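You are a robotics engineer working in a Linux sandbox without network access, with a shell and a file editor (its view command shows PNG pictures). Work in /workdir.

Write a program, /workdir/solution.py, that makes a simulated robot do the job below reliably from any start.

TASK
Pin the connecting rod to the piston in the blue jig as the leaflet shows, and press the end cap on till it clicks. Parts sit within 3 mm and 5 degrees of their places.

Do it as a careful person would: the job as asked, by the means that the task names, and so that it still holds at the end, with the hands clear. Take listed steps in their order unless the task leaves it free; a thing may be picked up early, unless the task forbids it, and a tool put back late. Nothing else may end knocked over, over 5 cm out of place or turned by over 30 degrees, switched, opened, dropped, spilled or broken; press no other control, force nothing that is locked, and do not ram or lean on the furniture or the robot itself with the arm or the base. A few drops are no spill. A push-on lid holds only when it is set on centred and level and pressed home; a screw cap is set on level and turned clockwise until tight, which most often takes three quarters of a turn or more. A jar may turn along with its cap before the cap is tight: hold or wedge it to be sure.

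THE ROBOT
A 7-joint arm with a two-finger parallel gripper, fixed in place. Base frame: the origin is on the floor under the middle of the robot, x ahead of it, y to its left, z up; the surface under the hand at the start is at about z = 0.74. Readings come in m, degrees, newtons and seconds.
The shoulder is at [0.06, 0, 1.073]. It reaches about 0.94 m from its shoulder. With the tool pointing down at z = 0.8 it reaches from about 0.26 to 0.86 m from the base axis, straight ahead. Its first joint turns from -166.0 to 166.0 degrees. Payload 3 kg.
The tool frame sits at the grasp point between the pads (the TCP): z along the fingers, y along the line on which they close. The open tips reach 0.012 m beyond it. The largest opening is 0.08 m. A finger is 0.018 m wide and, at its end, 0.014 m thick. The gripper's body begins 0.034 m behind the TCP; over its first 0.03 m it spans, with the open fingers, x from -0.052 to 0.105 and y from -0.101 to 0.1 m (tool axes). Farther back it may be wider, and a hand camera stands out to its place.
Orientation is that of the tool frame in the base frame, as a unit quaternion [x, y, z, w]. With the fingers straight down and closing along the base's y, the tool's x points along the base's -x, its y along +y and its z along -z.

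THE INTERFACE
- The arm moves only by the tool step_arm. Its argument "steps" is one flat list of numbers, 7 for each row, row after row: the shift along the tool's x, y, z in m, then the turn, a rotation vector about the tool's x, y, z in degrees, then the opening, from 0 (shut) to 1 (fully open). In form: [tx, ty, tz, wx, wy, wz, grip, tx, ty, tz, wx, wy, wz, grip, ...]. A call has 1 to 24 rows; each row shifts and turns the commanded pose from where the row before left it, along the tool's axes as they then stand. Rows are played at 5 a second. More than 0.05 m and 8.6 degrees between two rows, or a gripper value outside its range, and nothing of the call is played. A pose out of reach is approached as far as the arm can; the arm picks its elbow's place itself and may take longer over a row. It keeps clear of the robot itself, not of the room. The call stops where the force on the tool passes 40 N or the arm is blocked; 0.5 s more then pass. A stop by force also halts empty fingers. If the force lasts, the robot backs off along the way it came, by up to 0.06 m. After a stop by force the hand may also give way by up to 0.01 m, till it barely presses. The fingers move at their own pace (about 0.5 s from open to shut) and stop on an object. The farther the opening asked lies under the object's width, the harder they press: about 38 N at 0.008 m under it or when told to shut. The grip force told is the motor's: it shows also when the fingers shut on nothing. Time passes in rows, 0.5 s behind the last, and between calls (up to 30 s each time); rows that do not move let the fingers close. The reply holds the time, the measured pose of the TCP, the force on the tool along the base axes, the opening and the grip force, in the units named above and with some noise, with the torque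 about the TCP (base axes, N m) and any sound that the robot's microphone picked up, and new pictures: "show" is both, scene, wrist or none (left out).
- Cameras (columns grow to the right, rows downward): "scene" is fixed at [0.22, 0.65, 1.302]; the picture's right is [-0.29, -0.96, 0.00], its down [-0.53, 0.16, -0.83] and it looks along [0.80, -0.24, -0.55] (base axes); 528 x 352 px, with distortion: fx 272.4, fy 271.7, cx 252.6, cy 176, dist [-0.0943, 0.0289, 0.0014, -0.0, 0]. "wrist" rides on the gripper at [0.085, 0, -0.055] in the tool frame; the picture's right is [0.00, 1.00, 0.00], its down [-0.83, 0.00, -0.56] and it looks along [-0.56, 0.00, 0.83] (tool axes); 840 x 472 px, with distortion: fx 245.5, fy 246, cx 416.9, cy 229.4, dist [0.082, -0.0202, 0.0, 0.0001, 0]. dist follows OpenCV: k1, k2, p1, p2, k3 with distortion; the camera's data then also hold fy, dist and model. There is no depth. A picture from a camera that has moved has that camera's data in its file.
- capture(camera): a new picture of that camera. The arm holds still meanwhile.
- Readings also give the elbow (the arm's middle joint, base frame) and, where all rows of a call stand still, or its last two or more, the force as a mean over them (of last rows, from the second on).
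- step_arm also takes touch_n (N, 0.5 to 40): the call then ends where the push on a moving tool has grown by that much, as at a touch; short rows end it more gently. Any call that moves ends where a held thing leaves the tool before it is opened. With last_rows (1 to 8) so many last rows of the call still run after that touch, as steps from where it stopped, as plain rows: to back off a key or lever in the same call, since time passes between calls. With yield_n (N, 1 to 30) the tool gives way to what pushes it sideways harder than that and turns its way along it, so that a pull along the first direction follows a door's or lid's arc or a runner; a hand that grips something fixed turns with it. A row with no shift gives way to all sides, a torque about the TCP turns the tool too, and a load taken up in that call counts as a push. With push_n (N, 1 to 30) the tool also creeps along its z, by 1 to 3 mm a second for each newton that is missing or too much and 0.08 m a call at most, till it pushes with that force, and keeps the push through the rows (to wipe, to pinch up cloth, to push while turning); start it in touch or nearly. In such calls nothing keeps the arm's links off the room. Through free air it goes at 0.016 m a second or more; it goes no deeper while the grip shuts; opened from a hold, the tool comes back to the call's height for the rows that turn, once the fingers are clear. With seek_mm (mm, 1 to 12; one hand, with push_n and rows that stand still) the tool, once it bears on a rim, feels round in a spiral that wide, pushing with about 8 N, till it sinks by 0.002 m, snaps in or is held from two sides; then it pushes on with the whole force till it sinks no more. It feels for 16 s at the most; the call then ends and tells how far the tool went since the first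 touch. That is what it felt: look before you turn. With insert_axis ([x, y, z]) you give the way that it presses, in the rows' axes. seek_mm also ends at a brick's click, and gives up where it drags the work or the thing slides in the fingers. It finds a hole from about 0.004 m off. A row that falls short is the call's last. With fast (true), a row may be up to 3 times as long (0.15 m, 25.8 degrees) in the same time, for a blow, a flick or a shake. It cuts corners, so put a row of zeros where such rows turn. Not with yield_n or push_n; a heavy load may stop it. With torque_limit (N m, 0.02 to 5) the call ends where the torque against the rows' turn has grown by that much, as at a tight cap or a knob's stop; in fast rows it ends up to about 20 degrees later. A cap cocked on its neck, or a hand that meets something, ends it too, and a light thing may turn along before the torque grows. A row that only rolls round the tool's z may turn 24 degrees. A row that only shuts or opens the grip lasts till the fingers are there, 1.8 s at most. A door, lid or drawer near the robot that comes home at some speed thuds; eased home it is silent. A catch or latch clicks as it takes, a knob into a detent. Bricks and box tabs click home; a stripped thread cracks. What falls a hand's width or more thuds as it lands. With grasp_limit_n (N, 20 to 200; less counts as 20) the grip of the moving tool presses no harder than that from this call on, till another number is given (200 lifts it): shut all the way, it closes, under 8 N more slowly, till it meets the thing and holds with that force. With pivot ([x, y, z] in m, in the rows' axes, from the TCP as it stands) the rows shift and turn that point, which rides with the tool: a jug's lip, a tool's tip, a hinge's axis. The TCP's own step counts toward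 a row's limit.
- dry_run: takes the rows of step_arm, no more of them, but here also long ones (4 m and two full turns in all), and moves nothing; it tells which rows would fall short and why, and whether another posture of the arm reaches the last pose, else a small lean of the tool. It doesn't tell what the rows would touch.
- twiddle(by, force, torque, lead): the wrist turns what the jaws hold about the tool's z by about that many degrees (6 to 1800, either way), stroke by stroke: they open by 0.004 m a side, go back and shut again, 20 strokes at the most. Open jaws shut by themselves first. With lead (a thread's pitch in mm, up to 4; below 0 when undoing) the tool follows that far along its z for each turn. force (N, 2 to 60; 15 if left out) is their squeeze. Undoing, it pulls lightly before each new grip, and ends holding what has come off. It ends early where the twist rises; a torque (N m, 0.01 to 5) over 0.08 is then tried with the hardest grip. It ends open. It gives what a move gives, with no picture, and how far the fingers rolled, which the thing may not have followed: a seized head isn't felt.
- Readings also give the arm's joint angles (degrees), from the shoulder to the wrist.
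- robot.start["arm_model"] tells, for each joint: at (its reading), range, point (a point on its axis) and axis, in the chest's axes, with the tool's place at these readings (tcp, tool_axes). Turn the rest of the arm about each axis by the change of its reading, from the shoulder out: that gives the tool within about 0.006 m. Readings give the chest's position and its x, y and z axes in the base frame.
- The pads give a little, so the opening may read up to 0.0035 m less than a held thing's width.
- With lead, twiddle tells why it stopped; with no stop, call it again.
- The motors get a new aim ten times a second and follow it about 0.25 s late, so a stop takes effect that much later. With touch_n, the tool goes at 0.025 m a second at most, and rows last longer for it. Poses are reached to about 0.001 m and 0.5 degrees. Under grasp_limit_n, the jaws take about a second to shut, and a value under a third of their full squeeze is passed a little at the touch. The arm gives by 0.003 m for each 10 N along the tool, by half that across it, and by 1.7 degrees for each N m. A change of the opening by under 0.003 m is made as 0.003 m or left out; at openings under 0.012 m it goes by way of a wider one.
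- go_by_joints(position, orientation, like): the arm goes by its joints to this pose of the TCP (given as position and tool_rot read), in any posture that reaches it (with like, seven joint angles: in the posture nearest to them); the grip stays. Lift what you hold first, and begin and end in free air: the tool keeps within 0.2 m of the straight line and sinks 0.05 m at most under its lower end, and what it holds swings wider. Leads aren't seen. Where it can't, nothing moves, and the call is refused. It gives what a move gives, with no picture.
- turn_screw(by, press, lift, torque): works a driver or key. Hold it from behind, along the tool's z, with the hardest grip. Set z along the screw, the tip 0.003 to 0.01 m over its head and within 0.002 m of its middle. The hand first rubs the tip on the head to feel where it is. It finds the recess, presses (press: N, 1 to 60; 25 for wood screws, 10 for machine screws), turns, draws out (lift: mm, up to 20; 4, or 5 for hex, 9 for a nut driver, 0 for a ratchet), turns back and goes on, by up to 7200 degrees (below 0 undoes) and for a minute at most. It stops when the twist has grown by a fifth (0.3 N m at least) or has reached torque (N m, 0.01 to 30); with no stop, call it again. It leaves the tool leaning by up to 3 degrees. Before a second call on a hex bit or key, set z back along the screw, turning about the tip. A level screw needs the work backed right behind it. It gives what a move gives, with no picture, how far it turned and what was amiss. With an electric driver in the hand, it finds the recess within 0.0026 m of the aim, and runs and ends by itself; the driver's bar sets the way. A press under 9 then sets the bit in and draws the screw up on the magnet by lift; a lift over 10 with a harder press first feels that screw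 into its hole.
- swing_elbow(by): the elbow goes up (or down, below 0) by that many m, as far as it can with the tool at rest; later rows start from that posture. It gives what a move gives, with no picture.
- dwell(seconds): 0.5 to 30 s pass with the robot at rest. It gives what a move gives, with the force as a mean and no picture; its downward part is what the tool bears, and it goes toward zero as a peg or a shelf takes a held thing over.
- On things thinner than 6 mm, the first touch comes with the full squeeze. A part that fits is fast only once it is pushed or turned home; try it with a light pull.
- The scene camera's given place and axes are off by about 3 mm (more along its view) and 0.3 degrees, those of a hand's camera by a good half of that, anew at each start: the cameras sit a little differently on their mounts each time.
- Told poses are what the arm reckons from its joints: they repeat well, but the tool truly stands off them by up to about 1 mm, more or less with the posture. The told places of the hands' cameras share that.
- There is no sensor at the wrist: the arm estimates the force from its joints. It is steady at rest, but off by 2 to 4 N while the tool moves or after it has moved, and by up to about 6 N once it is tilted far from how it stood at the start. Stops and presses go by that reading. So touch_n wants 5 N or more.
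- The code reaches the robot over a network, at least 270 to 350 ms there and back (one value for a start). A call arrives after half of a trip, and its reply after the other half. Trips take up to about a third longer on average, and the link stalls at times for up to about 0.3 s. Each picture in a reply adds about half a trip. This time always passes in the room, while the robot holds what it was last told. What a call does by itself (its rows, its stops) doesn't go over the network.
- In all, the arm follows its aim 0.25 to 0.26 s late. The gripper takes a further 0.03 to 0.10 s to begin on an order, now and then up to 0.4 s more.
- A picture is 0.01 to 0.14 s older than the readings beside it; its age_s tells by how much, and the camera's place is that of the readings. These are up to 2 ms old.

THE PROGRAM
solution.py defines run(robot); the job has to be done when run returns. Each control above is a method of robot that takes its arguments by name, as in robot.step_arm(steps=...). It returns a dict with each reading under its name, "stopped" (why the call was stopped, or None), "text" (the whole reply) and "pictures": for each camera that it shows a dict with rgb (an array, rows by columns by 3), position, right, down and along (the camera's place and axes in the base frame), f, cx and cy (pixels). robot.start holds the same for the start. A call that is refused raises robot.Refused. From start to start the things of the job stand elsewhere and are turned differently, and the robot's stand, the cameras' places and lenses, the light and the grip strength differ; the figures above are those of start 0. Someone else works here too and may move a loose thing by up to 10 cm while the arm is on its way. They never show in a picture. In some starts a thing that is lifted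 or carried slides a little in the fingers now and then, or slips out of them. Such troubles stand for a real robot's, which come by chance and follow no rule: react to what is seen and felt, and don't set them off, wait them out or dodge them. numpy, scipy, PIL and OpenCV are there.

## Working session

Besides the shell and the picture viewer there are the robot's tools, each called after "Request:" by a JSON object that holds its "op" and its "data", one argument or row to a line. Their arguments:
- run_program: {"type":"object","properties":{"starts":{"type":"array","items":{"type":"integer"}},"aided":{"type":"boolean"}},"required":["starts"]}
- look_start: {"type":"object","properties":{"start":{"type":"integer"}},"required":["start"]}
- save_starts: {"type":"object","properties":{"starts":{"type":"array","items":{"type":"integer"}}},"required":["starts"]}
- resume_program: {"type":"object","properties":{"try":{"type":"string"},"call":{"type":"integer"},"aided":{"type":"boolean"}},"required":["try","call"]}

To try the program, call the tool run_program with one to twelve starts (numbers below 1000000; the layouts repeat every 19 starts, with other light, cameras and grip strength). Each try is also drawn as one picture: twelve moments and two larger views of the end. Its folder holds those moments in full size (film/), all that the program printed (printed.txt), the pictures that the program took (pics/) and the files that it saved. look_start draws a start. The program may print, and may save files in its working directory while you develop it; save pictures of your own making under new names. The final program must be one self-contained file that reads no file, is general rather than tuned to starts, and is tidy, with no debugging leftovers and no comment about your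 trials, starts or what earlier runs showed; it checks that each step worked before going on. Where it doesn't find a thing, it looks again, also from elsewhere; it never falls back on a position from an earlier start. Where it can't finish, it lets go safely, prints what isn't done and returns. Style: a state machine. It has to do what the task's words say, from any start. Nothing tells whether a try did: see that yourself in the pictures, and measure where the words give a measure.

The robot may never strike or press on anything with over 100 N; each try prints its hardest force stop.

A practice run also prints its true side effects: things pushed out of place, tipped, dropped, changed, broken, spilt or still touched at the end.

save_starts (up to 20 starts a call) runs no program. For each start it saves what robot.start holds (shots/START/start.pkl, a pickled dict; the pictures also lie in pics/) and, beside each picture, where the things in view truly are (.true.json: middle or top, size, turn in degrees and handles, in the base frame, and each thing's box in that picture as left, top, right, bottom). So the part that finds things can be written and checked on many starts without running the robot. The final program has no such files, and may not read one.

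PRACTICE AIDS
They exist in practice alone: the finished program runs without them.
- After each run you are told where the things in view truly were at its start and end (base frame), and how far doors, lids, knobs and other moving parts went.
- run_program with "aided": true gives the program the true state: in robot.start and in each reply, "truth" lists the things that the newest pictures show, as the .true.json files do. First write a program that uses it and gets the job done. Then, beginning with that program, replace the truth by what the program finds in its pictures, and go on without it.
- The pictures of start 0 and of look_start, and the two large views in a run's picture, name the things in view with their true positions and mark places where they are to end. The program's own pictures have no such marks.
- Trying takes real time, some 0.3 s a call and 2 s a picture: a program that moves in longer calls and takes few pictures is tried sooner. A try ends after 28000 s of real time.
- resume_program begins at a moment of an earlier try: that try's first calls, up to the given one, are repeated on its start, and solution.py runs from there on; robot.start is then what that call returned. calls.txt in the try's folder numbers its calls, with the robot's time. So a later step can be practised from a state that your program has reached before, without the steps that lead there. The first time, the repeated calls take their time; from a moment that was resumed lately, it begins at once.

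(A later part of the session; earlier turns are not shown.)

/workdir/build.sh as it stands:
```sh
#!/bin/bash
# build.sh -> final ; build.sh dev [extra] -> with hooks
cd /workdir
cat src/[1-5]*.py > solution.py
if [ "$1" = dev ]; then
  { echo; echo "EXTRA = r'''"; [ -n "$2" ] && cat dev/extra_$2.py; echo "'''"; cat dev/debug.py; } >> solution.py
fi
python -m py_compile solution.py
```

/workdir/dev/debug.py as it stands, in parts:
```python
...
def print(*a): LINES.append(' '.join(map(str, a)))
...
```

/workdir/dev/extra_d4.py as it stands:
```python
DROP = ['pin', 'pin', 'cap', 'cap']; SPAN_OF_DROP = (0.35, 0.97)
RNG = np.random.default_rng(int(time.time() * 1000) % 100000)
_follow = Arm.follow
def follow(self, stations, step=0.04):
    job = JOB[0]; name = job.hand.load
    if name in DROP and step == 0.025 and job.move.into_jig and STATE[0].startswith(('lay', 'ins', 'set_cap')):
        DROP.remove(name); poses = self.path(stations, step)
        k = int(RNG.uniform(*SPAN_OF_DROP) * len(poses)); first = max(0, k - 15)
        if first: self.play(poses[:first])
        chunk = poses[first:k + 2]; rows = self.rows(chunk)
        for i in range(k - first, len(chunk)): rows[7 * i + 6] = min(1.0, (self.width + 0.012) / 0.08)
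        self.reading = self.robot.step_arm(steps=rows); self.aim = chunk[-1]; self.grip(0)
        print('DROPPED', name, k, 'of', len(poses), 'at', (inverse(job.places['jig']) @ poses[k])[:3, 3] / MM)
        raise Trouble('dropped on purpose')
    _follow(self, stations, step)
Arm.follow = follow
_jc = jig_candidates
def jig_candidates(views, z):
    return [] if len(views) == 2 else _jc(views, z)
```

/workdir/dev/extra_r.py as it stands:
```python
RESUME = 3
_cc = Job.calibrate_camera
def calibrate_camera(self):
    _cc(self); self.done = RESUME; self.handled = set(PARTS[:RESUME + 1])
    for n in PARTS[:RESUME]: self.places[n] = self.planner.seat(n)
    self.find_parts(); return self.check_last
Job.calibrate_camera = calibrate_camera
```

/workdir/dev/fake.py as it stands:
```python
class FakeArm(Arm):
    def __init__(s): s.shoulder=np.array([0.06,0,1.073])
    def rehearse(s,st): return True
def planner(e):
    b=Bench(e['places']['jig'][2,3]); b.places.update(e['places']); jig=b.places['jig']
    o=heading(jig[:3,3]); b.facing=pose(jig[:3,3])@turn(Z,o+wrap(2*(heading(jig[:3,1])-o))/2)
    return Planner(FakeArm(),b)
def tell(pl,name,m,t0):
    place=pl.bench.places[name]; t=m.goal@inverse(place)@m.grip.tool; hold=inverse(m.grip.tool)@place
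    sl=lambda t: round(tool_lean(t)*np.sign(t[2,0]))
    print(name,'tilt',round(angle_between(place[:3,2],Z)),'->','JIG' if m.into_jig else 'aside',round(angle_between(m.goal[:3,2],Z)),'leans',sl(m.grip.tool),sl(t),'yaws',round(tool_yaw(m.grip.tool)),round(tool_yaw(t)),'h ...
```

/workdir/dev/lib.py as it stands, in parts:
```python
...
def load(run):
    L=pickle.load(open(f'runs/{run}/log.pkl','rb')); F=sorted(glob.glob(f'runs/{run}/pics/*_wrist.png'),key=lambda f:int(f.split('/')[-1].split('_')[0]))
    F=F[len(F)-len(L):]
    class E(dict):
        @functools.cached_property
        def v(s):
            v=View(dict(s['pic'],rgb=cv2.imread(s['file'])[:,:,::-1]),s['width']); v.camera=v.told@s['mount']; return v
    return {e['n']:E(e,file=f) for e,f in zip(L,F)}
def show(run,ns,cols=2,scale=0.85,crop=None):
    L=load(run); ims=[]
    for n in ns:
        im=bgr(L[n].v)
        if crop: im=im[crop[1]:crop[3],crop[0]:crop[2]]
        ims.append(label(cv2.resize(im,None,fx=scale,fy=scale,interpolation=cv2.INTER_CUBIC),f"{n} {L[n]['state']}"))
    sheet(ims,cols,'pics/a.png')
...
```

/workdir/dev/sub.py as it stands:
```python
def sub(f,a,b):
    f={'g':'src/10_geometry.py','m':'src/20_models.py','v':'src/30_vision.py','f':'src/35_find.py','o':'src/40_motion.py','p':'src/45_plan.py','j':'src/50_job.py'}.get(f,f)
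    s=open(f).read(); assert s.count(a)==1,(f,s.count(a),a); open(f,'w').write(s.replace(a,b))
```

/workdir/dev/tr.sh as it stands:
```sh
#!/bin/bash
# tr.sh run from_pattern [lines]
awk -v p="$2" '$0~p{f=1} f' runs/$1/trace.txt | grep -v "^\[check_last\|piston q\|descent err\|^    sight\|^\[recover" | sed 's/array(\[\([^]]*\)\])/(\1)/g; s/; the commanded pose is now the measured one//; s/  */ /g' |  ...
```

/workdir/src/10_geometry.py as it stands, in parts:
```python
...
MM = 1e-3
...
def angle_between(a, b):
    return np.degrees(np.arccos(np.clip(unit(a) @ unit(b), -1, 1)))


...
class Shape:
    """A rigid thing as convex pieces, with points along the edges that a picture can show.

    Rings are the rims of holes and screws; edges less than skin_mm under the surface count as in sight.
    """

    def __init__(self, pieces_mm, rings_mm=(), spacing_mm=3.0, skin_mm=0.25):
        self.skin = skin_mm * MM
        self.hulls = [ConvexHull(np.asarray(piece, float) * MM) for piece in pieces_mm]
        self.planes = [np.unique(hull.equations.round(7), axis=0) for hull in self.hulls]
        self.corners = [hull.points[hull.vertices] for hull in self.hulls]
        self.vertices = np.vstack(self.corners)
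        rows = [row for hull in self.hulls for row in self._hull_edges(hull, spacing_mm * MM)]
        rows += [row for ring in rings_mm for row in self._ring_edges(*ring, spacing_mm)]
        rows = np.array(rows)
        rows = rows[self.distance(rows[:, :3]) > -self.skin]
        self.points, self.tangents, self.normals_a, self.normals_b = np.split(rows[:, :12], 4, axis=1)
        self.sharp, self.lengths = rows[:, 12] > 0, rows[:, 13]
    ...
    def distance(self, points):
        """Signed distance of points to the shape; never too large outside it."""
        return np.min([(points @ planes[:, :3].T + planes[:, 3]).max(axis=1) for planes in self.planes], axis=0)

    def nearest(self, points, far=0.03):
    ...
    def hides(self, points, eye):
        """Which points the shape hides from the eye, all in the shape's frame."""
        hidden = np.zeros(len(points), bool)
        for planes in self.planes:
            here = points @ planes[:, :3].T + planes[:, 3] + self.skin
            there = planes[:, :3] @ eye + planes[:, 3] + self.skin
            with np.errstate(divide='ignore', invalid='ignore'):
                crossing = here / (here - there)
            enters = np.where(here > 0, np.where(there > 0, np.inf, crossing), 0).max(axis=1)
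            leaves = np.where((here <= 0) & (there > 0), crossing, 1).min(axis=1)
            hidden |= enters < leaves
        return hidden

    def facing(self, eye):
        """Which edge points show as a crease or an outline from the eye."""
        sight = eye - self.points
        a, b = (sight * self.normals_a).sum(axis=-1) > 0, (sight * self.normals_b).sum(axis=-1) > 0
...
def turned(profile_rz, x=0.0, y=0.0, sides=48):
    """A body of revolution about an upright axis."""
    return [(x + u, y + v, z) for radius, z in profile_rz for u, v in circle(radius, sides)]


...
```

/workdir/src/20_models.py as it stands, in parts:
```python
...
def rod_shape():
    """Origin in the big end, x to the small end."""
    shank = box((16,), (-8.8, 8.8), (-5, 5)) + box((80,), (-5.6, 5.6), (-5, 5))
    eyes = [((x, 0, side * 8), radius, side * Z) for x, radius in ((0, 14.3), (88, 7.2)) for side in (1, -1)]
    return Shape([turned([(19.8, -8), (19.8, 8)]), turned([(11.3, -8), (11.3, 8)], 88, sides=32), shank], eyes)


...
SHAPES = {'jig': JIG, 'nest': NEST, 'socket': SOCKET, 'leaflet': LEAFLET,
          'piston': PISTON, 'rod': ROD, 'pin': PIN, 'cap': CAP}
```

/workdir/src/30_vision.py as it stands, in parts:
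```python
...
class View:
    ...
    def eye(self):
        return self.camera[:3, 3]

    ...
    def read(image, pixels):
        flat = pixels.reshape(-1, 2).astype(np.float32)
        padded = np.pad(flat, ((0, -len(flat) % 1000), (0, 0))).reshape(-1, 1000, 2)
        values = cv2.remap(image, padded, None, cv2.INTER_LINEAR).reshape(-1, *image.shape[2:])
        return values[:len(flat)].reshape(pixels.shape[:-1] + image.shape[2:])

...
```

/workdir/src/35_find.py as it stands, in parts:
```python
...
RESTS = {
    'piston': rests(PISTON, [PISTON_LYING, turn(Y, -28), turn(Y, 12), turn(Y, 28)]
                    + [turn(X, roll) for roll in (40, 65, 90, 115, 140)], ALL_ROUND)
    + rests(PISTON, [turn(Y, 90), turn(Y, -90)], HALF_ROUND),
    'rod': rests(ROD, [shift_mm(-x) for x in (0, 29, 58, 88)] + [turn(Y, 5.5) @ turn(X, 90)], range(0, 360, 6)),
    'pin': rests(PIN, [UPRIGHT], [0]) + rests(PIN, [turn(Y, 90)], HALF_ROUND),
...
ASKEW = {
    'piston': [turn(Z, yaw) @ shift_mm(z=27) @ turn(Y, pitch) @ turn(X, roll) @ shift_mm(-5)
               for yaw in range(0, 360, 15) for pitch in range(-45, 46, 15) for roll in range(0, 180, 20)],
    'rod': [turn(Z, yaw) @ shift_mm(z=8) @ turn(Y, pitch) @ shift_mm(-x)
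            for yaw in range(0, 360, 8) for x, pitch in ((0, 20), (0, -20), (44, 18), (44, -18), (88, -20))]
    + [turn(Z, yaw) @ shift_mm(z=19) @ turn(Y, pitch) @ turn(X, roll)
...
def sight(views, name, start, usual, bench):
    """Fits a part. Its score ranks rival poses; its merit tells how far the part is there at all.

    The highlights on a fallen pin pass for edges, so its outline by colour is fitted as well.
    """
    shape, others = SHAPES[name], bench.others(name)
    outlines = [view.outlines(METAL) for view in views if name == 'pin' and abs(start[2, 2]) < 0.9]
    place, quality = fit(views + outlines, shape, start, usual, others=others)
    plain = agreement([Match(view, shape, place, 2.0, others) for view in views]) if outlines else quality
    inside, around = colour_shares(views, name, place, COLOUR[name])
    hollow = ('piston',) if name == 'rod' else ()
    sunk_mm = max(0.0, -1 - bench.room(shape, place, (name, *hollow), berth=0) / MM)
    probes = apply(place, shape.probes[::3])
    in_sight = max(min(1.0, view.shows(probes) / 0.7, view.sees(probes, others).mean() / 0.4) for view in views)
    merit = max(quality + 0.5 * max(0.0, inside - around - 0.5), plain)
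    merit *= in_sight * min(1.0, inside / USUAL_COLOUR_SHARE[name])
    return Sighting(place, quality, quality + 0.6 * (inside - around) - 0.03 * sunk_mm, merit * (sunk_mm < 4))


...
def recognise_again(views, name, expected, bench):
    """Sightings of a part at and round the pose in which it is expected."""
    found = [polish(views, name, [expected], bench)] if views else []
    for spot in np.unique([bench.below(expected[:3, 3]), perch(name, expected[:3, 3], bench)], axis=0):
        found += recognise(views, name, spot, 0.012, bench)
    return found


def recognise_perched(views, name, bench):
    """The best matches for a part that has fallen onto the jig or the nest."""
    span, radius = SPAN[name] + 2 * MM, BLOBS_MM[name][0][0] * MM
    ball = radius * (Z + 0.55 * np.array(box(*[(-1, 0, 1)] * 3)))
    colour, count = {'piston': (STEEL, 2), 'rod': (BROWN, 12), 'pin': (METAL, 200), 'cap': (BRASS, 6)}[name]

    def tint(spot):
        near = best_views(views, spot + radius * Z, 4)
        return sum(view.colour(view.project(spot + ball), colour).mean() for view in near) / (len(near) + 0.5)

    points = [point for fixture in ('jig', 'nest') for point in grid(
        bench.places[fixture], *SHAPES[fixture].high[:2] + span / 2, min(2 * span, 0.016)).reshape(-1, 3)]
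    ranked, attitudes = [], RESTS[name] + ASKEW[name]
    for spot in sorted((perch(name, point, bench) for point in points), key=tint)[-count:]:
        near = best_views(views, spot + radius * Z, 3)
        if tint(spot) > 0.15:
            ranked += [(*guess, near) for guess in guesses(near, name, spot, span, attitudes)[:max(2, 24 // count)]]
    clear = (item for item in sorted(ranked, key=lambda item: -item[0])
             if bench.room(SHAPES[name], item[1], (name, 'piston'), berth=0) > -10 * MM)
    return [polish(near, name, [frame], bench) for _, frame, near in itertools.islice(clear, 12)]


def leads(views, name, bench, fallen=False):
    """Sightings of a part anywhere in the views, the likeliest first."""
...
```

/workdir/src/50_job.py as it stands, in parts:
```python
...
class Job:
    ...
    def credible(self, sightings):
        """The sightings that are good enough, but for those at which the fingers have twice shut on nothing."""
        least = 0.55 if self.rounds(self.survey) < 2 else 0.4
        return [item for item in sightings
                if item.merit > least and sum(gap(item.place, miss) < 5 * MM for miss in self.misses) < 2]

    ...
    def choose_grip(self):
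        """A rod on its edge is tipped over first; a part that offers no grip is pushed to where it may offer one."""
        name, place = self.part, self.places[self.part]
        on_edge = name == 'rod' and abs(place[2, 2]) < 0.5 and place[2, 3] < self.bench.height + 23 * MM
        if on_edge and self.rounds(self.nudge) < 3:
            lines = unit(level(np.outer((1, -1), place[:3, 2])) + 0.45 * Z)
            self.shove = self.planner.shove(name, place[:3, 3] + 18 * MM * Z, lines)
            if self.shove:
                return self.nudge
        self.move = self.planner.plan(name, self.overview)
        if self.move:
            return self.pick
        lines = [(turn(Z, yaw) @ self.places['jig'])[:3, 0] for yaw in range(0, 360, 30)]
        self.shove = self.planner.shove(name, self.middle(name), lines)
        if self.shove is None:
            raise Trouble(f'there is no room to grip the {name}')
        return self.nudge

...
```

```bash
cd /workdir && dev/tr.sh 035_start71 'DROPPED pin' 150 | grep -v "^\[locate\|cpu" | cut -c1-150 | head -90; cat > dev/x.py <<'E'
exec(open('dev/lib.py').read())
L=load('035_start71'); ns=[n for n in L if L[n]['state']=='check_rod:pin']; print(ns)
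show('035_start71',ns[:2]+ns[-2:],crop=(150,20,690,380),scale=1)
E
python dev/x.py
```

```text
DROPPED pin 10 of 15 at [-23.59 0.22 101.37]
insert_pin: dropped on purpose
[check_rod:pin] #172 t=356.4
 off seat [-0.04 -0.03 -0.29 0.96 0.05 -0.71] -> locate
 recognise_again [(0.61, 0.34, 0. ), (0.71, 0.67, 0. ), ( 0.25, -0.02, 0. ), (0.21, 0.29, 0.26), (0.18, 0.21, 0.33)]
 leads [(883., 416., 756.), (863., 399., 763.)]
 pin [883.46 416.14 755.94] tilt 27.0 yaw 0 err [240.46 328.14 -34.06] 31
 recognise_again []
[survey:pin] #180 t=369.2
[find_parts:pin] #200 t=412.4
 leads [(767., -6., 744.)]
 leads [(878., 411., 758.), (634., 135., 797.), (605., 312., 759.), (632., 373., 760.), (634., 171., 809.), (630., 337., 771.)]
 pin [877.56 411. 758.26] tilt 29.0 yaw 20 err [234.56 323. -31.74] 31
 cap [766.87 -6.36 744.75] tilt 0.0 yaw 1 err [-0.13 -0.36 -0.25] 0
 recognise_again []
 pin [633.56 135.12 797. ] tilt 60.5 yaw -82 err [-9.44 47.12 7. ] 31
 recognise_again [(0.21, 0.21, 0.41), (0.74, 0.68, 0. ), (0.37, 0.11, 0. ), (0.26, 0.42, 0.46), (0.26, 0.26, 0.51)]
 leads []
 pin [604.69 311.82 758.85] tilt 90.0 yaw 12 err [-38.31 223.82 -31.15] 31
 recognise_again [(0.28, 0.46, 0.3 ), (0.43, 0.54, 0. ), (0.29, 0.4 , 0. ), (0.28, 0.44, 0.37), (0.22, 0.39, 0.32)]
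 leads []
 pin [631.62 373.09 760.35] tilt 89.9 yaw 5 err [-11.38 285.09 -29.65] 31
 recognise_again [(0.2 , 0.13, 0.4 ), (0.4 , 0.25, 0. ), (0.26, 0.11, 0. ), (0.27, 0.15, 0.53), (0.15, 0.14, 0.3 )]
 leads [(871., 408., 763.), (863., 396., 752.)]
 pin [634.03 170.82 809.11] tilt 90.0 yaw 177 err [-8.97 82.82 19.11] 31
 recognise_again [(0.17, 0.26, 0.29), (0.66, 0.61, 0. ), (0.56, 0.5 , 0. ), (0.2 , 0.37, 0.28), (0.17, 0.28, 0.27)]
 leads [(871., 398., 747.)]
 pin [630.23 336.68 771.44] tilt 67.3 yaw 4 err [-12.77 248.68 -18.56] 31
 recognise_again [(0.14, 0.14, 0.28), (0.37, 0.22, 0. ), (0.32, 0.17, 0. ), (0.19, 0.19, 0.37), (0.18, 0.18, 0.36)]
 leads []
 pin [870.85 407.52 762.76] tilt 22.4 yaw 18 err [227.85 319.52 -27.24] 31
 recognise_again []
 pin [870.92 397.73 747.01] tilt 90.0 yaw 94 err [227.92 309.73 -42.99] 31
 recognise_again [(0.33, 0.45, 0. ), (0.32, 0.44, 0. ), (0.36, 0.02, 0. )]
 leads [(877., 410., 759.), (1033., 508., 747.)]
 pin [876.85 410.23 758.68] tilt 26.9 yaw 1 err [233.85 322.23 -31.32] 31
 recognise_again []
[survey:pin] #224 t=525.3
[find_parts:pin] #244 t=571.5
 leads [(767., -6., 749.)]
 leads [(639., 370., 758.), (635., 130., 790.), (628., 341., 767.), (858., 376., 759.), (675., 335., 758.), (632., 174., 815.)]
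 pin [638.79 370.14 758.49] tilt 90.0 yaw 2 err [ -4.21 282.14 -31.51] 31
 cap [766.79 -6.32 748.08] tilt 180.0 yaw -1 err [-0.21 -0.32 3.08] 0
 recognise_again [(0.25, 0.15, 0.49), (0.37, 0.24, 0. ), (0.41, 0.27, 0. ), (0.22, 0.1 , 0.43), (0.19, 0.19, 0.39)]
 leads [(873., 408., 762.)]
 pin [634.89 130.25 790.23] tilt 90.0 yaw -102 err [-8.11 42.25 0.23] 31
 recognise_again [(0.22, 0.17, 0.42), (0.66, 0.59, 0. ), (0.39, 0.13, 0. ), (0.22, 0.35, 0.38), (0.22, 0.23, 0.45)]
 leads []
 pin [628.08 341.28 766.54] tilt 89.8 yaw -5 err [-14.92 253.28 -23.46] 31
 recognise_again [(0.13, 0. , 0. ), (0.32, 0.18, 0. ), (0.35, 0.2 , 0. ), (0.2, 0.2, 0.4), (0.21, 0.21, 0.43)]
 leads [(876., 409., 760.)]
 pin [876.12 409.43 760.48] tilt 20.8 yaw 38 err [233.12 321.43 -29.52] 31
 recognise_again []
[survey:pin] #256 t=634.9
[find_parts:pin] #276 t=678.1
 leads [(767., -6., 749.)]
 leads [(634., 134., 794.), (632., 332., 766.), (650., 314., 758.), (666., 333., 759.), (612., 320., 781.)]
 pin [633.81 133.57 793.57] tilt 90.0 yaw -66 err [-9.19 45.57 3.57] 31
 cap [767.23 -6.27 747.91] tilt 179.9 yaw 1 err [ 0.23 -0.27 2.91] 0
 recognise_again [(0.23, 0.23, 0.46), (0.75, 0.69, 0. ), (0.32, 0.05, 0. ), (0.28, 0.41, 0.48), (0.21, 0.21, 0.42)]
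 pin [646.52 137.37 788.66] tilt 90.1 yaw -77 err [ 3.52 49.37 -1.34] 31
[choose_grip:pin] #280 t=713.7
 move aside open 22 w 14 pick yaw/lean 93 36 goal [441.94 141.86 763.7 ] 109 54
[pick:pin] #281 t=713.7
 #286 t=739.4 {'position': [0.5357880526467522, 0.13055550827343818, 1.0198881371282176], 'orientation': [-0.13360049548394923, 0.9910352706167643, 0.
 recognise_again [(0.23, 0.38, 0.41), (0.59, 0.49, 0. ), (0.65, 0.47, 0. ), (0.24, 0.35, 0.4 ), (0.18, 0.3 , 0.31)]
 pin [649.81 137.99 786.96] tilt 90.4 yaw -91 err [ 6.81 49.99 -3.04] 31
[choose_grip:pin] #290 t=743.7
[nudge:pin] #290 t=743.7
 #295 t=783.8 {'touch_n': 6} [0.6364, 0.139, 0.7989] [0.7, 3.1, -0.1] 0.0 
 #296 t=786.6 {'touch_n': 15} [0.6665, 0.1391, 0.7989] [0.9, 0.9, 0.1] 0.0 
[check_rod:pin] #298 t=790.9
 off seat [ 0.19 0.01 -0. 0.99 -0.13 -0.6 ] -> locate
 recognise_again [(0.08, 0.08, 0. ), (0.31, 0.27, 0. ), (0.35, 0.29, 0. ), (0.5 , 0.38, 0. ), (0.33, 0.21, 0. )]
 leads []
[survey:pin] #306 t=799.1
[find_parts:pin] #326 t=837.2
 leads [(766., -6., 745.)]
 leads [(878., 410., 760.), (636., 389., 759.), (634., 130., 791.), (630., 88., 794.), (634., 171., 809.), (645., 55., 780.), (632., 373., 762.)]
 pin [877.92 410.41 759.66] tilt 25.5 yaw 16 err [234.92 322.41 -30.34] 31
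 cap [766.71 -6.21 745.61] tilt 24.9 yaw -38 err [-0.29 -0.21 0.61] 0
 recognise_again []
 pin [635.81 389.34 758.9 ] tilt 90.0 yaw 180 err [ -7.19 301.34 -31.1 ] 31
 recognise_again [(0.31, 0.17, 0. ), (0.5 , 0.43, 0. ), (0.31, 0.25, 0.47), (0.25, 0.39, 0.36), (0.22, 0.36, 0.31)]
 pin [634.93 386.53 757.98] tilt 89.5 yaw -91 err [ -8.07 298.53 -32.02] 31
[choose_grip:pin] #330 t=871.9
choose_grip: there is no room to grip the pin
[check_rod:pin] #333 t=907.0
 off seat [ 0.35 -0.12 0.25 0.93 -0.57 -0.34] -> locate
 recognise_again [(0.29, 0.22, 0.45), (0.5 , 0.44, 0. ), (0.3 , 0.15, 0. ), (0.24, 0.39, 0.36), (0.21, 0.35, 0.28)]
[174, 176, 300, 302, 335, 337, 346, 348, 357, 359, 368, 370]
```

View /workdir/pics/a.png

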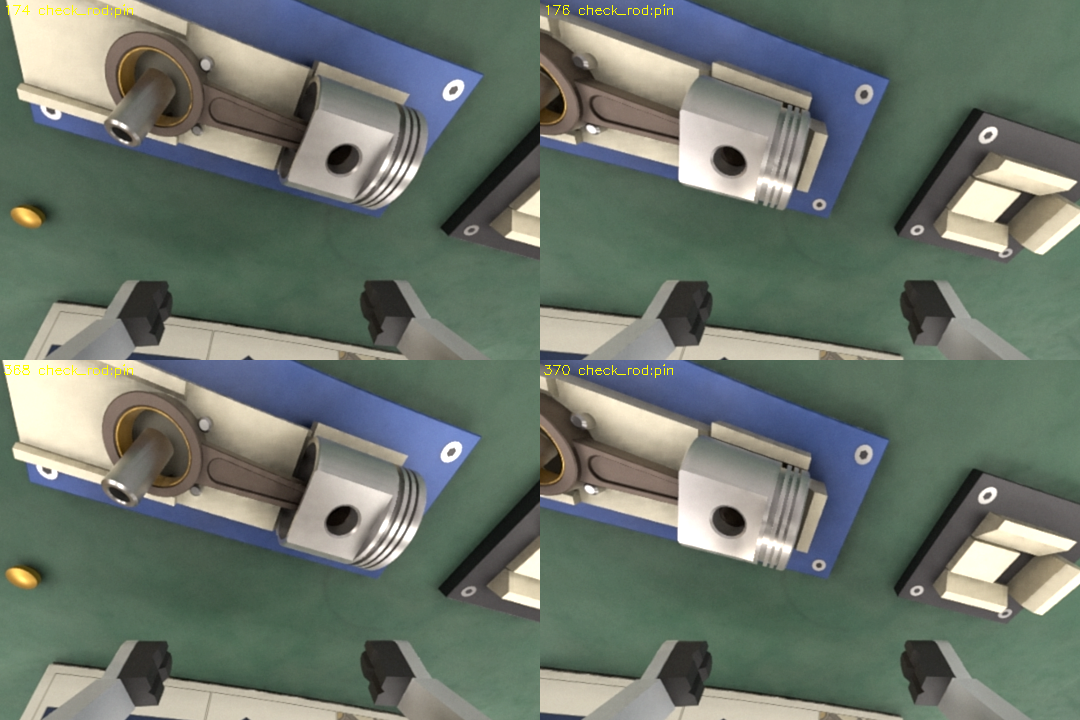

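```bash
cd /workdir && cat > dev/x.py <<'E'
exec(open('dev/sub.py').read())
sub('g','''    Rings are the rims of holes and screws; edges less than skin_mm under the surface count as in sight.
    """

    def __init__(self, pieces_mm, rings_mm=(), spacing_mm=3.0, skin_mm=0.25):
        self.skin = skin_mm * MM
''','''    Rings are the rims of holes and screws; edges less than skin_mm under the surface count as in sight.
    A hole of radius bore_mm may run along the z axis.
    """

    def __init__(self, pieces_mm, rings_mm=(), spacing_mm=3.0, skin_mm=0.25, bore_mm=0.0):
        self.skin, self.bore = skin_mm * MM, bore_mm * MM
''')
sub('g','''        return np.min([(points @ planes[:, :3].T + planes[:, 3]).max(axis=1) for planes in self.planes], axis=0)
''','''        solid = np.min([(points @ planes[:, :3].T + planes[:, 3]).max(axis=1) for planes in self.planes], axis=0)
        return np.maximum(solid, self.within_bore(points)) if self.bore else solid

    def within_bore(self, points):
        return self.bore - np.linalg.norm(points[:, :2], axis=1)
''')
sub('g','''            hidden |= enters < leaves
''','''            hidden |= enters < leaves
        if self.bore:
            share = (np.clip(eye[2], self.low[2], self.high[2]) - points[:, 2:]) / (eye[2] - points[:, 2:] + 1e-9)
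            exits = points + np.clip(share, 0, 1) * (eye - points)
            hidden &= np.minimum(self.within_bore(points), self.within_bore(exits)) < self.skin
''')
sub('m','''    return Shape([turned([(19.8, -8), (19.8, 8)]), turned([(11.3, -8), (11.3, 8)], 88, sides=32), shank], eyes)
''','''    ends = [turned([(19.8, -8), (19.8, 8)]), turned([(11.3, -8), (11.3, 8)], 88, sides=32)]
    return Shape(ends + [shank], eyes, bore_mm=14.3)
''')
sub('f','''    merit = max(quality + 0.5 * max(0.0, inside - around - 0.5), plain)
''','''    merit = max(quality + 0.5 * max(0.0, inside - around - 0.5), 2 * plain - 0.68)
''')
sub('f','''for view in views]) if outlines else quality
''','''for view in views]) if outlines else 0.0
''')
sub('f','''    ranked, attitudes = [], RESTS[name] + ASKEW[name]
''','''    points += [place[:3, 3] for other, place in bench.places.items() if other != name and SHAPES[other].bore]
    ranked, attitudes = [], RESTS[name] + ASKEW[name]
''')
E
python dev/x.py; cat > dev/x.py <<'E'
exec(open('dev/lib.py').read()); exec(open('dev/fake.py').read())
L=load('035_start71'); e=L[200]; pl=planner(e); b=pl.bench; T=np.array(e['truth']['piston pin']['centre']); print(T)
b.places.pop('pin',None)
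views=[L[n].v for n in L if 180<n<=200]; t0=time.time()
for s in leads(views,'pin',b,True): print((s.place[:3,3]-T)/MM,round(angle_between(s.place[:3,2],Z)),np.round(s[1:],2))
print(time.time()-t0)
views=[L[178].v,L[180].v]
for s in recognise_again(views,'pin',L[178]['places']['pin'],b): print((s.place[:3,3]-T)/MM,round(angle_between(s.place[:3,2],Z)),np.round(s[1:],2))
E
python dev/x.py
```

```text
[0.643 0.088 0.79 ]
[ 0.3481 -0.1219  0.2128] 31 [0.4  0.53 0.79]
57.25410509109497
[ -7.7043  45.2113 -32.0582] 0 [0.61 0.34 0.  ]
[-16.9377  54.1513 -42.4627] 90 [0.71 0.67 0.  ]
[ -4.181   52.4897 -30.1471] 38 [ 0.25 -0.02  0.  ]
[-18.8065  29.2899   2.5189] 89 [0.21 0.29 0.21]
[-15.1449  53.9281  12.0952] 36 [0.18 0.21 0.18]
```

```bash
cd /workdir && sed -i 's/^RESUME = .*/RESUME = 2/' dev/extra_r.py && ./build.sh dev r
```

```text
(no output)
```

Request:
{"op": "resume_program", "data": {
  "try": "035_start71",
  "call": 172,
  "aided": true
}}

```text
start 71: the program ran to its end; ended at 742 s after 165 calls; force stops 0; side effects: none; picture: runs/036_start71/film.png
truly, at the start (base frame, m): piston middle [0.531, 0.392, 0.765], turned 105.0 degrees; connecting rod middle [0.51, -0.115, 0.748], turned -32.0 degrees; piston pin middle [0.634, -0.152, 0.758], turned 179.0 degrees; end cap middle [0.767, -0.006, 0.745], turned -91.0 degrees
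truly, at the end (base frame, m): piston middle [0.635, 0.185, 0.78], turned -90.0 degrees; connecting rod middle [0.635, 0.132, 0.779], turned -90.0 degrees; end cap middle [0.635, 0.18, 0.802], turned -78.0 degrees; leaflet middle [0.967, 0.209, 0.873], turned -89.0 degrees
survey set_aside recover survey set_aside insert_pin set_cap press_cap
peak MB 374 cpu 189
set_aside: SLIP
Done: the rod is pinned to the piston and the end cap is home.
```

Request:
{"op": "resume_program", "data": {
  "try": "031_start64",
  "call": 221,
  "aided": true
}}

```text
start 64: the program ran to its end; ended at 1039 s after 302 calls; force stops 0; side effects: none; picture: runs/037_start64/film.png
truly, at the start (base frame, m): piston middle [0.797, 0.158, 0.765], turned -96.0 degrees; connecting rod middle [0.71, -0.133, 0.748], turned -46.0 degrees; piston pin middle [0.747, 0.015, 0.758], turned 22.0 degrees; end cap middle [0.454, 0.156, 0.745], turned 171.0 degrees
truly, at the end (base frame, m): piston middle [0.636, 0.235, 0.78], turned -90.0 degrees; connecting rod middle [0.635, 0.182, 0.779], turned -90.0 degrees; end cap middle [0.636, 0.23, 0.802], turned 171.0 degrees; leaflet middle [0.962, 0.207, 0.873], turned -89.0 degrees
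survey nudge set_aside recover set_aside insert_pin recover recover set_aside recover insert_pin recover set_aside insert_pin set_cap press_cap
peak MB 373 cpu 150
set_aside: SLIP
insert_pin: SLIP
choose_grip: there is no room to grip the pin
lift: SLIP
insert_pin: SLIP
Done: the rod is pinned to the piston and the end cap is home.
```

```bash
cd /workdir && dev/tr.sh 037_start64 'choose_grip' 230 | grep -v "cpu\|off seat\|^\[check\|route" | cut -c1-160 | head -120
```

```text
[choose_grip:pin] #30 t=513.3
[nudge:pin] #30 t=513.3
 #35 t=528.9 {'touch_n': 6} STOP stopped in row 8: touch [0.8533, 0.2273, 0.7693] [-1.4, 1.3, 3.5] 0.0 
 #37 t=532.9 {'touch_n': 15} [0.8225, 0.2265, 0.7667] [-1.7, 2.0, 2.2] 0.0 
[locate:pin] #43 t=541.7
 recognise_again [(0.26, 0.1 , 0.04), (0.57, 1.07, 0.74)]
 pin [843.08 232.05 747. ] tilt 90.0 yaw -44 err [ 1.08 1.05 -0. ] 90
[choose_grip:pin] #47 t=548.1
 move aside open 44 w 36 pick yaw/lean 23 28 goal [451.17 338.24 756.05] 131 28
[pick:pin] #48 t=548.1
[lift:pin] #55 t=563.8
 held #57 q 0.9 at [-0.17 0. 10.99] change [-0.13 0. -0.52 -0.08 0.32 0.05] w 35.2
[set_aside:pin] #57 t=565.6
 #58 t=570.6 {} STOP stopped in row 17: the held thing left the tool [0.5646, 0.3047, 0.8135] [-3.3, 0.6, 2.3] 0.0 
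set_aside: a move was cut short (stopped in row 17: the held thing left the tool)
 #63 t=582.6 {'position': [0.5383980220884473, 0.18163736553342644, 1.0200494544879624], 'orientation': [-0.180473309551317, 0.9835798821344377, 0.0, 0.0], 'lik
[locate:pin] #67 t=586.7
 recognise_again [(0.19, 0.17, 0. ), (0.38, 0.38, 0.15), (0.2 , 0.27, 0.2 )]
 leads [(598., 291., 759.)]
 pin [597.81 291.09 759.19] tilt 88.7 yaw 30 err [0.81 1.09 0.19] 90
[locate:pin] #71 t=594.5
 recognise_again [(0.65, 1.2 , 0.86), (0.33, 0.42, 0. ), (0.66, 1.21, 0.87), (0.65, 1.19, 0.85), (0.41, 0.78, 0.51)]
 pin [598.09 291.27 758.87] tilt 88.7 yaw 85 err [ 1.09 1.27 -0.13] 90
[choose_grip:pin] #75 t=606.1
 move aside open 36 w 14 pick yaw/lean -2 28 goal [442.57 308.91 771.27] 128 63
[pick:pin] #81 t=606.1
[lift:pin] #88 t=626.5
 held #90 q 0.88 at [-7.28 0.29 14.41] change [ 0.26 0.29 -0.03 0.07 0.16 0.13] w 12.9
[set_aside:pin] #90 t=628.2
 held #93 q 0.5 at [-7.38 0.21 14.44] change [ 0.16 0.21 -0.01 0.06 0.01 0.11] w 12.9
 #95 t=641.8 {'touch_n': 6} STOP stopped in row 12: touch [0.4435, 0.3086, 0.7709] [-1.7, 0.9, 2.6] 0.0129 
 short -0.02
 #100 t=655.5 {'position': [0.5383980220884473, 0.18163736553342644, 1.0200494544879624], 'orientation': [-0.180473309551317, 0.9835798821344377, 0.0, 0.0], 'li
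[locate:pin] #104 t=659.6
 recognise_again [(0.67, 0.99, 0.69), (0.66, 1. , 0.69)]
 pin [450.38 301.62 757.37] tilt 0.2 yaw 10 err [ 1.38 1.62 -0.63] 0
[choose_grip:pin] #108 t=664.4
 move JIG open 36 w 14 pick yaw/lean 105 0 goal [636.15 231.53 818.4 ] 90 0
[pick:pin] #109 t=664.4
[lift:pin] #116 t=678.6
 held #118 q 0.72 at [ 0.17 0.11 15.97] change [-0.05 0.14 0.09 0.14 0. -0. ] w 13.3
[insert_pin:pin] #118 t=680.4
 #119 t=685.2 {} STOP stopped in row 16: the held thing left the tool [0.6029, 0.2385, 0.8444] [-2.2, 0.6, 0.0] 0.0 
insert_pin: a move was cut short (stopped in row 16: the held thing left the tool)
[locate:pin] #126 t=695.5
 recognise_again [(0.46, 0.29, 0. ), (0.44, 0.35, 0. ), (0.67, 0.8 , 0.72), (0.34, 0.25, 0.38), (0.27, 0.3 , 0.27)]
 pin [609.68 229.13 757.53] tilt 90.1 yaw 1 err [ 33.68 -17.87 3.53] 60
[choose_grip:pin] #130 t=703.4
choose_grip: there is no room to grip the pin
[locate:pin] #137 t=742.2
 recognise_again [(0.67, 0.78, 0.41), (0.51, 0.47, 0. ), (0.67, 0.79, 0.38), (0.26, 0.36, 0.26), (0.34, 0.41, 0.51)]
 leads [(576., 248., 755.)]
 pin [576.27 248.05 754.79] tilt 58.6 yaw 5 err [0.27 1.05 0.79] 60
[locate:pin] #141 t=746.6
 recognise_again [(0.62, 1.15, 0.83), (0.43, 0.72, 0. ), (0.62, 1.16, 0.82)]
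 pin [576.22 247.98 754.79] tilt 59.6 yaw 10 err [0.22 0.98 0.79] 60
[choose_grip:pin] #145 t=763.0
 move aside open 36 w 14 pick yaw/lean 174 4 goal [444.11 346.26 755.88] 131 52
[pick:pin] #147 t=763.0
[lift:pin] #154 t=787.0
 held #156 q 0.57 at [5.21 0.18 2.85] change [-0.11 0.18 -0.07 0.05 0.17 0.07] w 12.9
[set_aside:pin] #156 t=788.8
 held #158 q 0.59 at [5.24 0.21 2.85] change [-0.08 0.21 -0.07 0.05 0.19 0.08] w 12.9
 #160 t=798.3 {'touch_n': 6} STOP stopped in row 12: touch [0.4447, 0.3454, 0.7565] [-2.4, -0.5, 1.5] 0.0129 
 short 0.89
[locate:pin] #167 t=811.8
 recognise_again [(0.65, 0.98, 0.67), (0.72, 1.05, 0.75)]
 pin [448.04 343.14 757.89] tilt 0.2 yaw -4 err [ 1.04 1.14 -0.11] 0
[choose_grip:pin] #171 t=817.4
 move JIG open 36 w 14 pick yaw/lean 105 0 goal [636.37 231.32 818.84] 90 0
[pick:pin] #172 t=817.4
[lift:pin] #179 t=832.0
 #180 t=833.5 {} STOP stopped in row 5: the held thing left the tool [0.4471, 0.3426, 0.8094] [-0.2, 1.0, 0.4] 0.0 
lift: a move was cut short (stopped in row 5: the held thing left the tool)
[locate:pin] #187 t=844.0
 recognise_again [(0.68, 1.02, 0.71), (0.69, 1.02, 0.72)]
 pin [448.02 342.72 758.12] tilt 0.2 yaw -4 err [0.02 0.72 0.12] 0
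[choose_grip:pin] #191 t=849.0
 move JIG open 36 w 14 pick yaw/lean 105 0 goal [636.23 231.35 818.47] 90 0
[pick:pin] #192 t=849.0
[lift:pin] #199 t=863.1
 held #201 q 0.72 at [-0.13 0.27 17.99] change [-0.01 0.33 0.07 -0.13 -0.23 0. ] w 12.9
[insert_pin:pin] #201 t=865.0
 #202 t=867.6 {} STOP stopped in row 6: the held thing left the tool [0.5432, 0.2532, 0.8438] [-0.4, 0.2, 0.5] 0.0 
insert_pin: a move was cut short (stopped in row 6: the held thing left the tool)
[locate:pin] #209 t=877.5
 recognise_again [(0.28, 0.28, 0. ), (0.41, 0.41, 0. )]
 leads [(506., 302., 747.)]
 pin [506.03 301.66 746.88] tilt 89.7 yaw 108 err [ 1.03 1.66 -0.12] 90
[locate:pin] #213 t=882.6
 recognise_again [(0.6 , 1.14, 0.8 ), (0.6 , 1.14, 0.8 )]
 pin [506.01 301.55 747.1 ] tilt 90.0 yaw 78 err [1.01 1.55 0.1 ] 90
[choose_grip:pin] #217 t=891.2
 move aside open 36 w 14 pick yaw/lean 111 32 goal [442.49 309.01 763.47] 128 58
[pick:pin] #219 t=891.2
[lift:pin] #226 t=909.8
 held #228 q 0.77 at [ 1.32 0.31 10.58] change [ 0.28 0.31 -0.02 0.07 0.32 0.11] w 12.9
[set_aside:pin] #228 t=911.5
 held #230 q 0.51 at [ 1.22 0.15 10.77] change [0.18 0.15 0.17 0.04 0.36 0.06] w 12.9
 #232 t=921.2 {'touch_n': 6} STOP stopped in row 12: touch [0.443, 0.3084, 0.7631] [0.0, 1.7, 1.8] 0.0129 
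 short 0.67
[locate:pin] #239 t=934.1
 recognise_again [(0.64, 0.97, 0.66), (0.64, 0.97, 0.66)]
 pin [449.73 301.63 757.69] tilt 0.1 yaw -2 err [ 0.73 1.63 -0.31] 180
[choose_grip:pin] #243 t=938.9
 move JIG open 36 w 14 pick yaw/lean 105 0 goal [636.14 231.46 818.53] 90 0
[pick:pin] #244 t=938.9
[lift:pin] #251 t=953.5
 held #253 q 0.7 at [ 0.21 0.45 16.83] change [ 0.05 0.49 0.07 -0.35 0.2 0. ] w 13.3
[insert_pin:pin] #253 t=955.3
 held #255 q 0.74 at [ 0.23 0.5 16.73] change [ 0.01 0.05 -0.1 -0.1 -0.25 0. ] w 13.3 | vs seat [ 0.58 -0.49 54.51 -0.11 0.92 -107.31]
 held #257 q 0.7 at [ 0.3 0.49 16.78] change [ 0.07 -0.01 0.05 -0.09 0.21 0. ] w 13.3 | vs seat [ 0.64 -0.55 42.85 -0.81 1.32 -107.34]
 #258 t=967.0 {'touch_n': 9} [0.6367, 0.2313, 0.8159] [-2.3, 1.0, -0.4] 0.0133 
 short -2.69
 pin_end [15.75 1. ]
[locate:cap] #265 t=977.3
 recognise_again [(0.82, 1.37, 1.03), (0.82, 1.37, 1.03)]
 cap [455.46 157.02 744.51] tilt 0.1 yaw 0 err [ 1.46 1.02 -0.49] 0
[choose_grip:cap] #269 t=982.2
 move JIG open 41 w 19 pick yaw/lean 90 0 goal [636.11 231.34 814.45] 90 0
```

```bash
cd /workdir && python - <<'E'
exec(open('dev/sub.py').read())
sub('j','''        if self.shove is None:
            raise''','''        if self.shove is None:
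            self.misses.append(place)
            raise''')
sub('j','"""The sightings that are good enough, but for those at which the fingers have twice shut on nothing."""','"""The sightings that are good enough, but for those at which there was twice nothing to take."""')
E
head -qn1 dev/extra_d[1-4].py; sed "1s/.*/DROP = ['piston', 'rod', 'pin', 'cap', 'cap']; SPAN_OF_DROP = (0.45, 0.95)/" dev/extra_d4.py | head -n -3 > dev/extra_d5.py; tail -3 dev/extra_d5.py; ./build.sh dev d5
```

```text
DROP = ['pin', 'cap']; SPAN_OF_DROP = (0.1, 0.9)
DROP = ['cap', 'cap', 'pin']; SPAN_OF_DROP = (0.3, 0.9)
DROP = ['piston', 'rod']; SPAN_OF_DROP = (0.2, 0.9)
DROP = ['pin', 'pin', 'cap', 'cap']; SPAN_OF_DROP = (0.35, 0.97)
        raise Trouble('dropped on purpose')
    _follow(self, stations, step)
Arm.follow = follow
```

Request:
{"op": "run_program", "data": {
  "starts": [74,75,76,77,78,79],
  "aided": true
}}

```text
start 74: the program ran to its end; ended at 1107 s after 519 calls; force stops 0; side effects: none; picture: runs/038_start74/film.png
truly, at the start (base frame, m): piston middle [0.712, 0.178, 0.765], turned 36.0 degrees; connecting rod middle [0.686, 0.006, 0.748], turned 100.0 degrees; piston pin middle [0.485, 0.083, 0.758], turned 137.0 degrees; end cap middle [0.498, 0.195, 0.745], turned -30.0 degrees; leaflet middle [0.86, 0.179, 0.873], turned -91.0 degrees
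truly, at the end (base frame, m): piston middle [0.585, 0.185, 0.78], turned -90.0 degrees; connecting rod middle [0.585, 0.132, 0.779], turned -90.0 degrees; end cap middle [0.585, 0.18, 0.802], turned -70.0 degrees; leaflet middle [0.86, 0.179, 0.873], turned -91.0 degrees
survey set_aside lay_piston recover survey lay_piston lay_rod recover nudge recover lay_rod slide_rod set_aside insert_pin recover survey set_aside recover set_aside insert_pin set_cap recover set_cap recover set_cap press_cap
peak MB 374 cpu 348
DROPPED piston 14 of 25 at [99.74 99.19 71.83]
lay_piston: dropped on purpose
DROPPED rod 26 of 35 at [-77.4   62.75  75.3 ]
lay_rod: dropped on purpose
pick: the fingers did not close on the rod
DROPPED pin 11 of 13 at [ 47.98  -0.56 109.68]
insert_pin: dropped on purpose
set_aside: SLIP
DROPPED cap 10 of 14 at [46.29 46.87 91.73]
set_cap: dropped on purpose
DROPPED cap 9 of 13 at [46.44 46.59 91.28]
set_cap: dropped on purpose
Done: the rod is pinned to the piston and the end cap is home.

start 75: the program ran to its end; ended at 1375 s after 645 calls; force stops 0; side effects: none; picture: runs/038_start75/film.png
truly, at the start (base frame, m): piston middle [0.666, 0.084, 0.765], turned -87.0 degrees; connecting rod middle [0.705, 0.224, 0.748], turned -17.0 degrees; piston pin middle [0.417, 0.208, 0.758], turned -121.0 degrees; end cap middle [0.481, 0.097, 0.745], turned -60.0 degrees
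truly, at the end (base frame, m): piston middle [0.585, 0.235, 0.78], turned -90.0 degrees; connecting rod middle [0.585, 0.182, 0.779], turned -90.0 degrees; end cap middle [0.585, 0.23, 0.802], turned -150.0 degrees; leaflet middle [0.89, 0.269, 0.873], turned -89.0 degrees
survey recover lay_piston recover survey survey lay_piston lay_piston lay_rod recover lay_rod slide_rod recover lay_rod slide_rod recover insert_pin recover survey set_aside insert_pin set_cap recover set_cap recover set_aside set_aside set_cap recover set_aside set_cap press_cap
peak MB 374 cpu 495
lift: SLIP
DROPPED piston 9 of 13 at [ 52.52   0.3  100.  ]
lay_piston: dropped on purpose
DROPPED rod 15 of 17 at [-43.91  -0.21  70.11]
lay_rod: dropped on purpose
slide_rod: the rod has slipped out
lift: SLIP
DROPPED pin 6 of 8 at [ 47.88  -0.31 110.26]
insert_pin: dropped on purpose
DROPPED cap 5 of 11 at [47.49 69.61 91.7 ]
set_cap: dropped on purpose
DROPPED cap 8 of 18 at [45.44 69.07 78.49]
set_cap: dropped on purpose
set_cap: SLIP
Done: the rod is pinned to the piston and the end cap is home.

start 76: the program ran to its end; ended at 1094 s after 566 calls; force stops 0; side effects: none; picture: runs/038_start76/film.png
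truly, at the start (base frame, m): piston middle [0.784, 0.013, 0.765], turned -116.0 degrees; connecting rod middle [0.721, 0.332, 0.748], turned 179.0 degrees; piston pin middle [0.725, 0.266, 0.758], turned -45.0 degrees; end cap middle [0.574, 0.256, 0.745], turned 92.0 degrees
truly, at the end (base frame, m): piston middle [0.636, 0.235, 0.78], turned -90.0 degrees; connecting rod middle [0.635, 0.182, 0.779], turned -90.0 degrees; end cap middle [0.636, 0.23, 0.802], turned -131.0 degrees; leaflet middle [0.906, 0.285, 0.873], turned -90.0 degrees
survey set_aside set_aside set_aside lay_piston recover set_aside lay_piston lay_rod recover lay_rod slide_rod lay_rod slide_rod lay_rod slide_rod insert_pin recover set_aside set_aside insert_pin set_cap recover set_cap recover set_cap press_cap
peak MB 374 cpu 193
DROPPED piston 12 of 25 at [117.77 110.77  71.06]
lay_piston: dropped on purpose
DROPPED rod 51 of 55 at [-43.8   49.16  72.14]
lay_rod: dropped on purpose
DROPPED pin 6 of 12 at [ 60.99 -36.47 129.97]
insert_pin: dropped on purpose
DROPPED cap 13 of 18 at [49.26 69.57 91.45]
set_cap: dropped on purpose
DROPPED cap 12 of 18 at [49.61 69.82 90.26]
set_cap: dropped on purpose
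Done: the rod is pinned to the piston and the end cap is home.

start 77: the program ran to its end; ended at 1977 s after 1023 calls; force stops 0; side effects: pin cap on the floor; picture: runs/038_start77/film.png
truly, at the start (base frame, m): piston middle [0.036, 0.62, 0.771], turned 81.0 degrees; connecting rod middle [0.201, 0.773, 0.748], turned 60.0 degrees; piston pin middle [0.072, 0.766, 0.758], turned -62.0 degrees; end cap middle [0.136, 0.563, 0.745], turned -89.0 degrees
truly, at the end (base frame, m): piston middle [-0.035, 0.685, 0.78], turned 0.0 degrees; connecting rod middle [0.018, 0.685, 0.779], turned 0.0 degrees; piston pin middle [-0.03, 0.685, 0.779], turned 159.0 degrees; leaflet middle [0.07, 0.961, 0.873], turned 0.0 degrees
survey lay_piston recover survey lay_piston lay_rod recover lay_rod slide_rod insert_pin recover set_aside insert_pin set_cap recover survey survey survey survey survey survey survey survey survey survey survey survey survey survey survey survey survey survey survey survey survey survey survey survey survey survey survey survey survey survey survey survey survey survey survey survey
peak MB 365 cpu 371
DROPPED piston 11 of 15 at [47.1  28.58 73.54]
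lay_piston: dropped on purpose
DROPPED rod 13 of 29 at [-136.7   151.44   61.84]
lay_rod: dropped on purpose
DROPPED pin 6 of 10 at [ 13.44 -26.96 107.11]
insert_pin: dropped on purpose
DROPPED cap 8 of 10 at [48.76 -0.1  90.37]
set_cap: dropped on purpose
Not done: the end cap pressed home.

start 78: the program ran to its end; ended at 833 s after 410 calls; force stops 0; side effects: none; picture: runs/038_start78/film.png
truly, at the start (base frame, m): piston middle [0.739, 0.503, 0.765], turned -24.0 degrees; connecting rod middle [0.746, 0.226, 0.748], turned -85.0 degrees; piston pin middle [0.427, 0.055, 0.758], turned -147.0 degrees; end cap middle [0.455, 0.269, 0.745], turned 112.0 degrees
truly, at the end (base frame, m): piston middle [0.636, 0.285, 0.78], turned -90.0 degrees; connecting rod middle [0.635, 0.232, 0.779], turned -90.0 degrees; end cap middle [0.636, 0.28, 0.803], turned 56.0 degrees; leaflet middle [0.916, 0.271, 0.873], turned -96.0 degrees
survey lay_piston recover set_aside lay_piston lay_rod recover lay_rod slide_rod insert_pin recover set_aside insert_pin set_cap recover survey set_aside set_cap recover set_cap press_cap
peak MB 374 cpu 172
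DROPPED piston 13 of 19 at [ 83.27 -14.09  99.85]
lay_piston: dropped on purpose
DROPPED rod 5 of 12 at [-65.17 -45.57  99.82]
lay_rod: dropped on purpose
DROPPED pin 8 of 14 at [-20.96  63.89  98.66]
insert_pin: dropped on purpose
DROPPED cap 8 of 10 at [48.23 -0.44 90.53]
set_cap: dropped on purpose
DROPPED cap 7 of 10 at [48.75 22.72 90.94]
set_cap: dropped on purpose
Done: the rod is pinned to the piston and the end cap is home.

start 79: the program ran to its end; ended at 903 s after 431 calls; force stops 0; side effects: none; picture: runs/038_start79/film.png
truly, at the start (base frame, m): piston middle [0.781, 0.231, 0.765], turned 43.0 degrees; connecting rod middle [0.735, -0.081, 0.748], turned 35.0 degrees; piston pin middle [0.507, 0.232, 0.758], turned -16.0 degrees; end cap middle [0.52, -0.054, 0.745], turned -79.0 degrees
truly, at the end (base frame, m): piston middle [0.635, 0.185, 0.78], turned -89.0 degrees; connecting rod middle [0.635, 0.132, 0.779], turned -90.0 degrees; end cap middle [0.635, 0.18, 0.803], turned 33.0 degrees; leaflet middle [0.947, 0.119, 0.873], turned -94.0 degrees
survey lay_piston recover survey set_aside set_aside lay_piston lay_rod recover lay_rod slide_rod insert_pin recover survey set_aside insert_pin set_cap recover set_cap recover set_cap press_cap
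peak MB 374 cpu 240
DROPPED piston 21 of 29 at [53.44 69.66 75.02]
lay_piston: dropped on purpose
DROPPED rod 28 of 38 at [-43.78 154.14  70.75]
lay_rod: dropped on purpose
DROPPED pin 7 of 9 at [ 47.05   0.14 109.72]
insert_pin: dropped on purpose
DROPPED cap 8 of 12 at [ 4.64 21.13 83.62]
set_cap: dropped on purpose
DROPPED cap 10 of 19 at [34.73 68.86 80.39]
set_cap: dropped on purpose
Done: the rod is pinned to the piston and the end cap is home.
```

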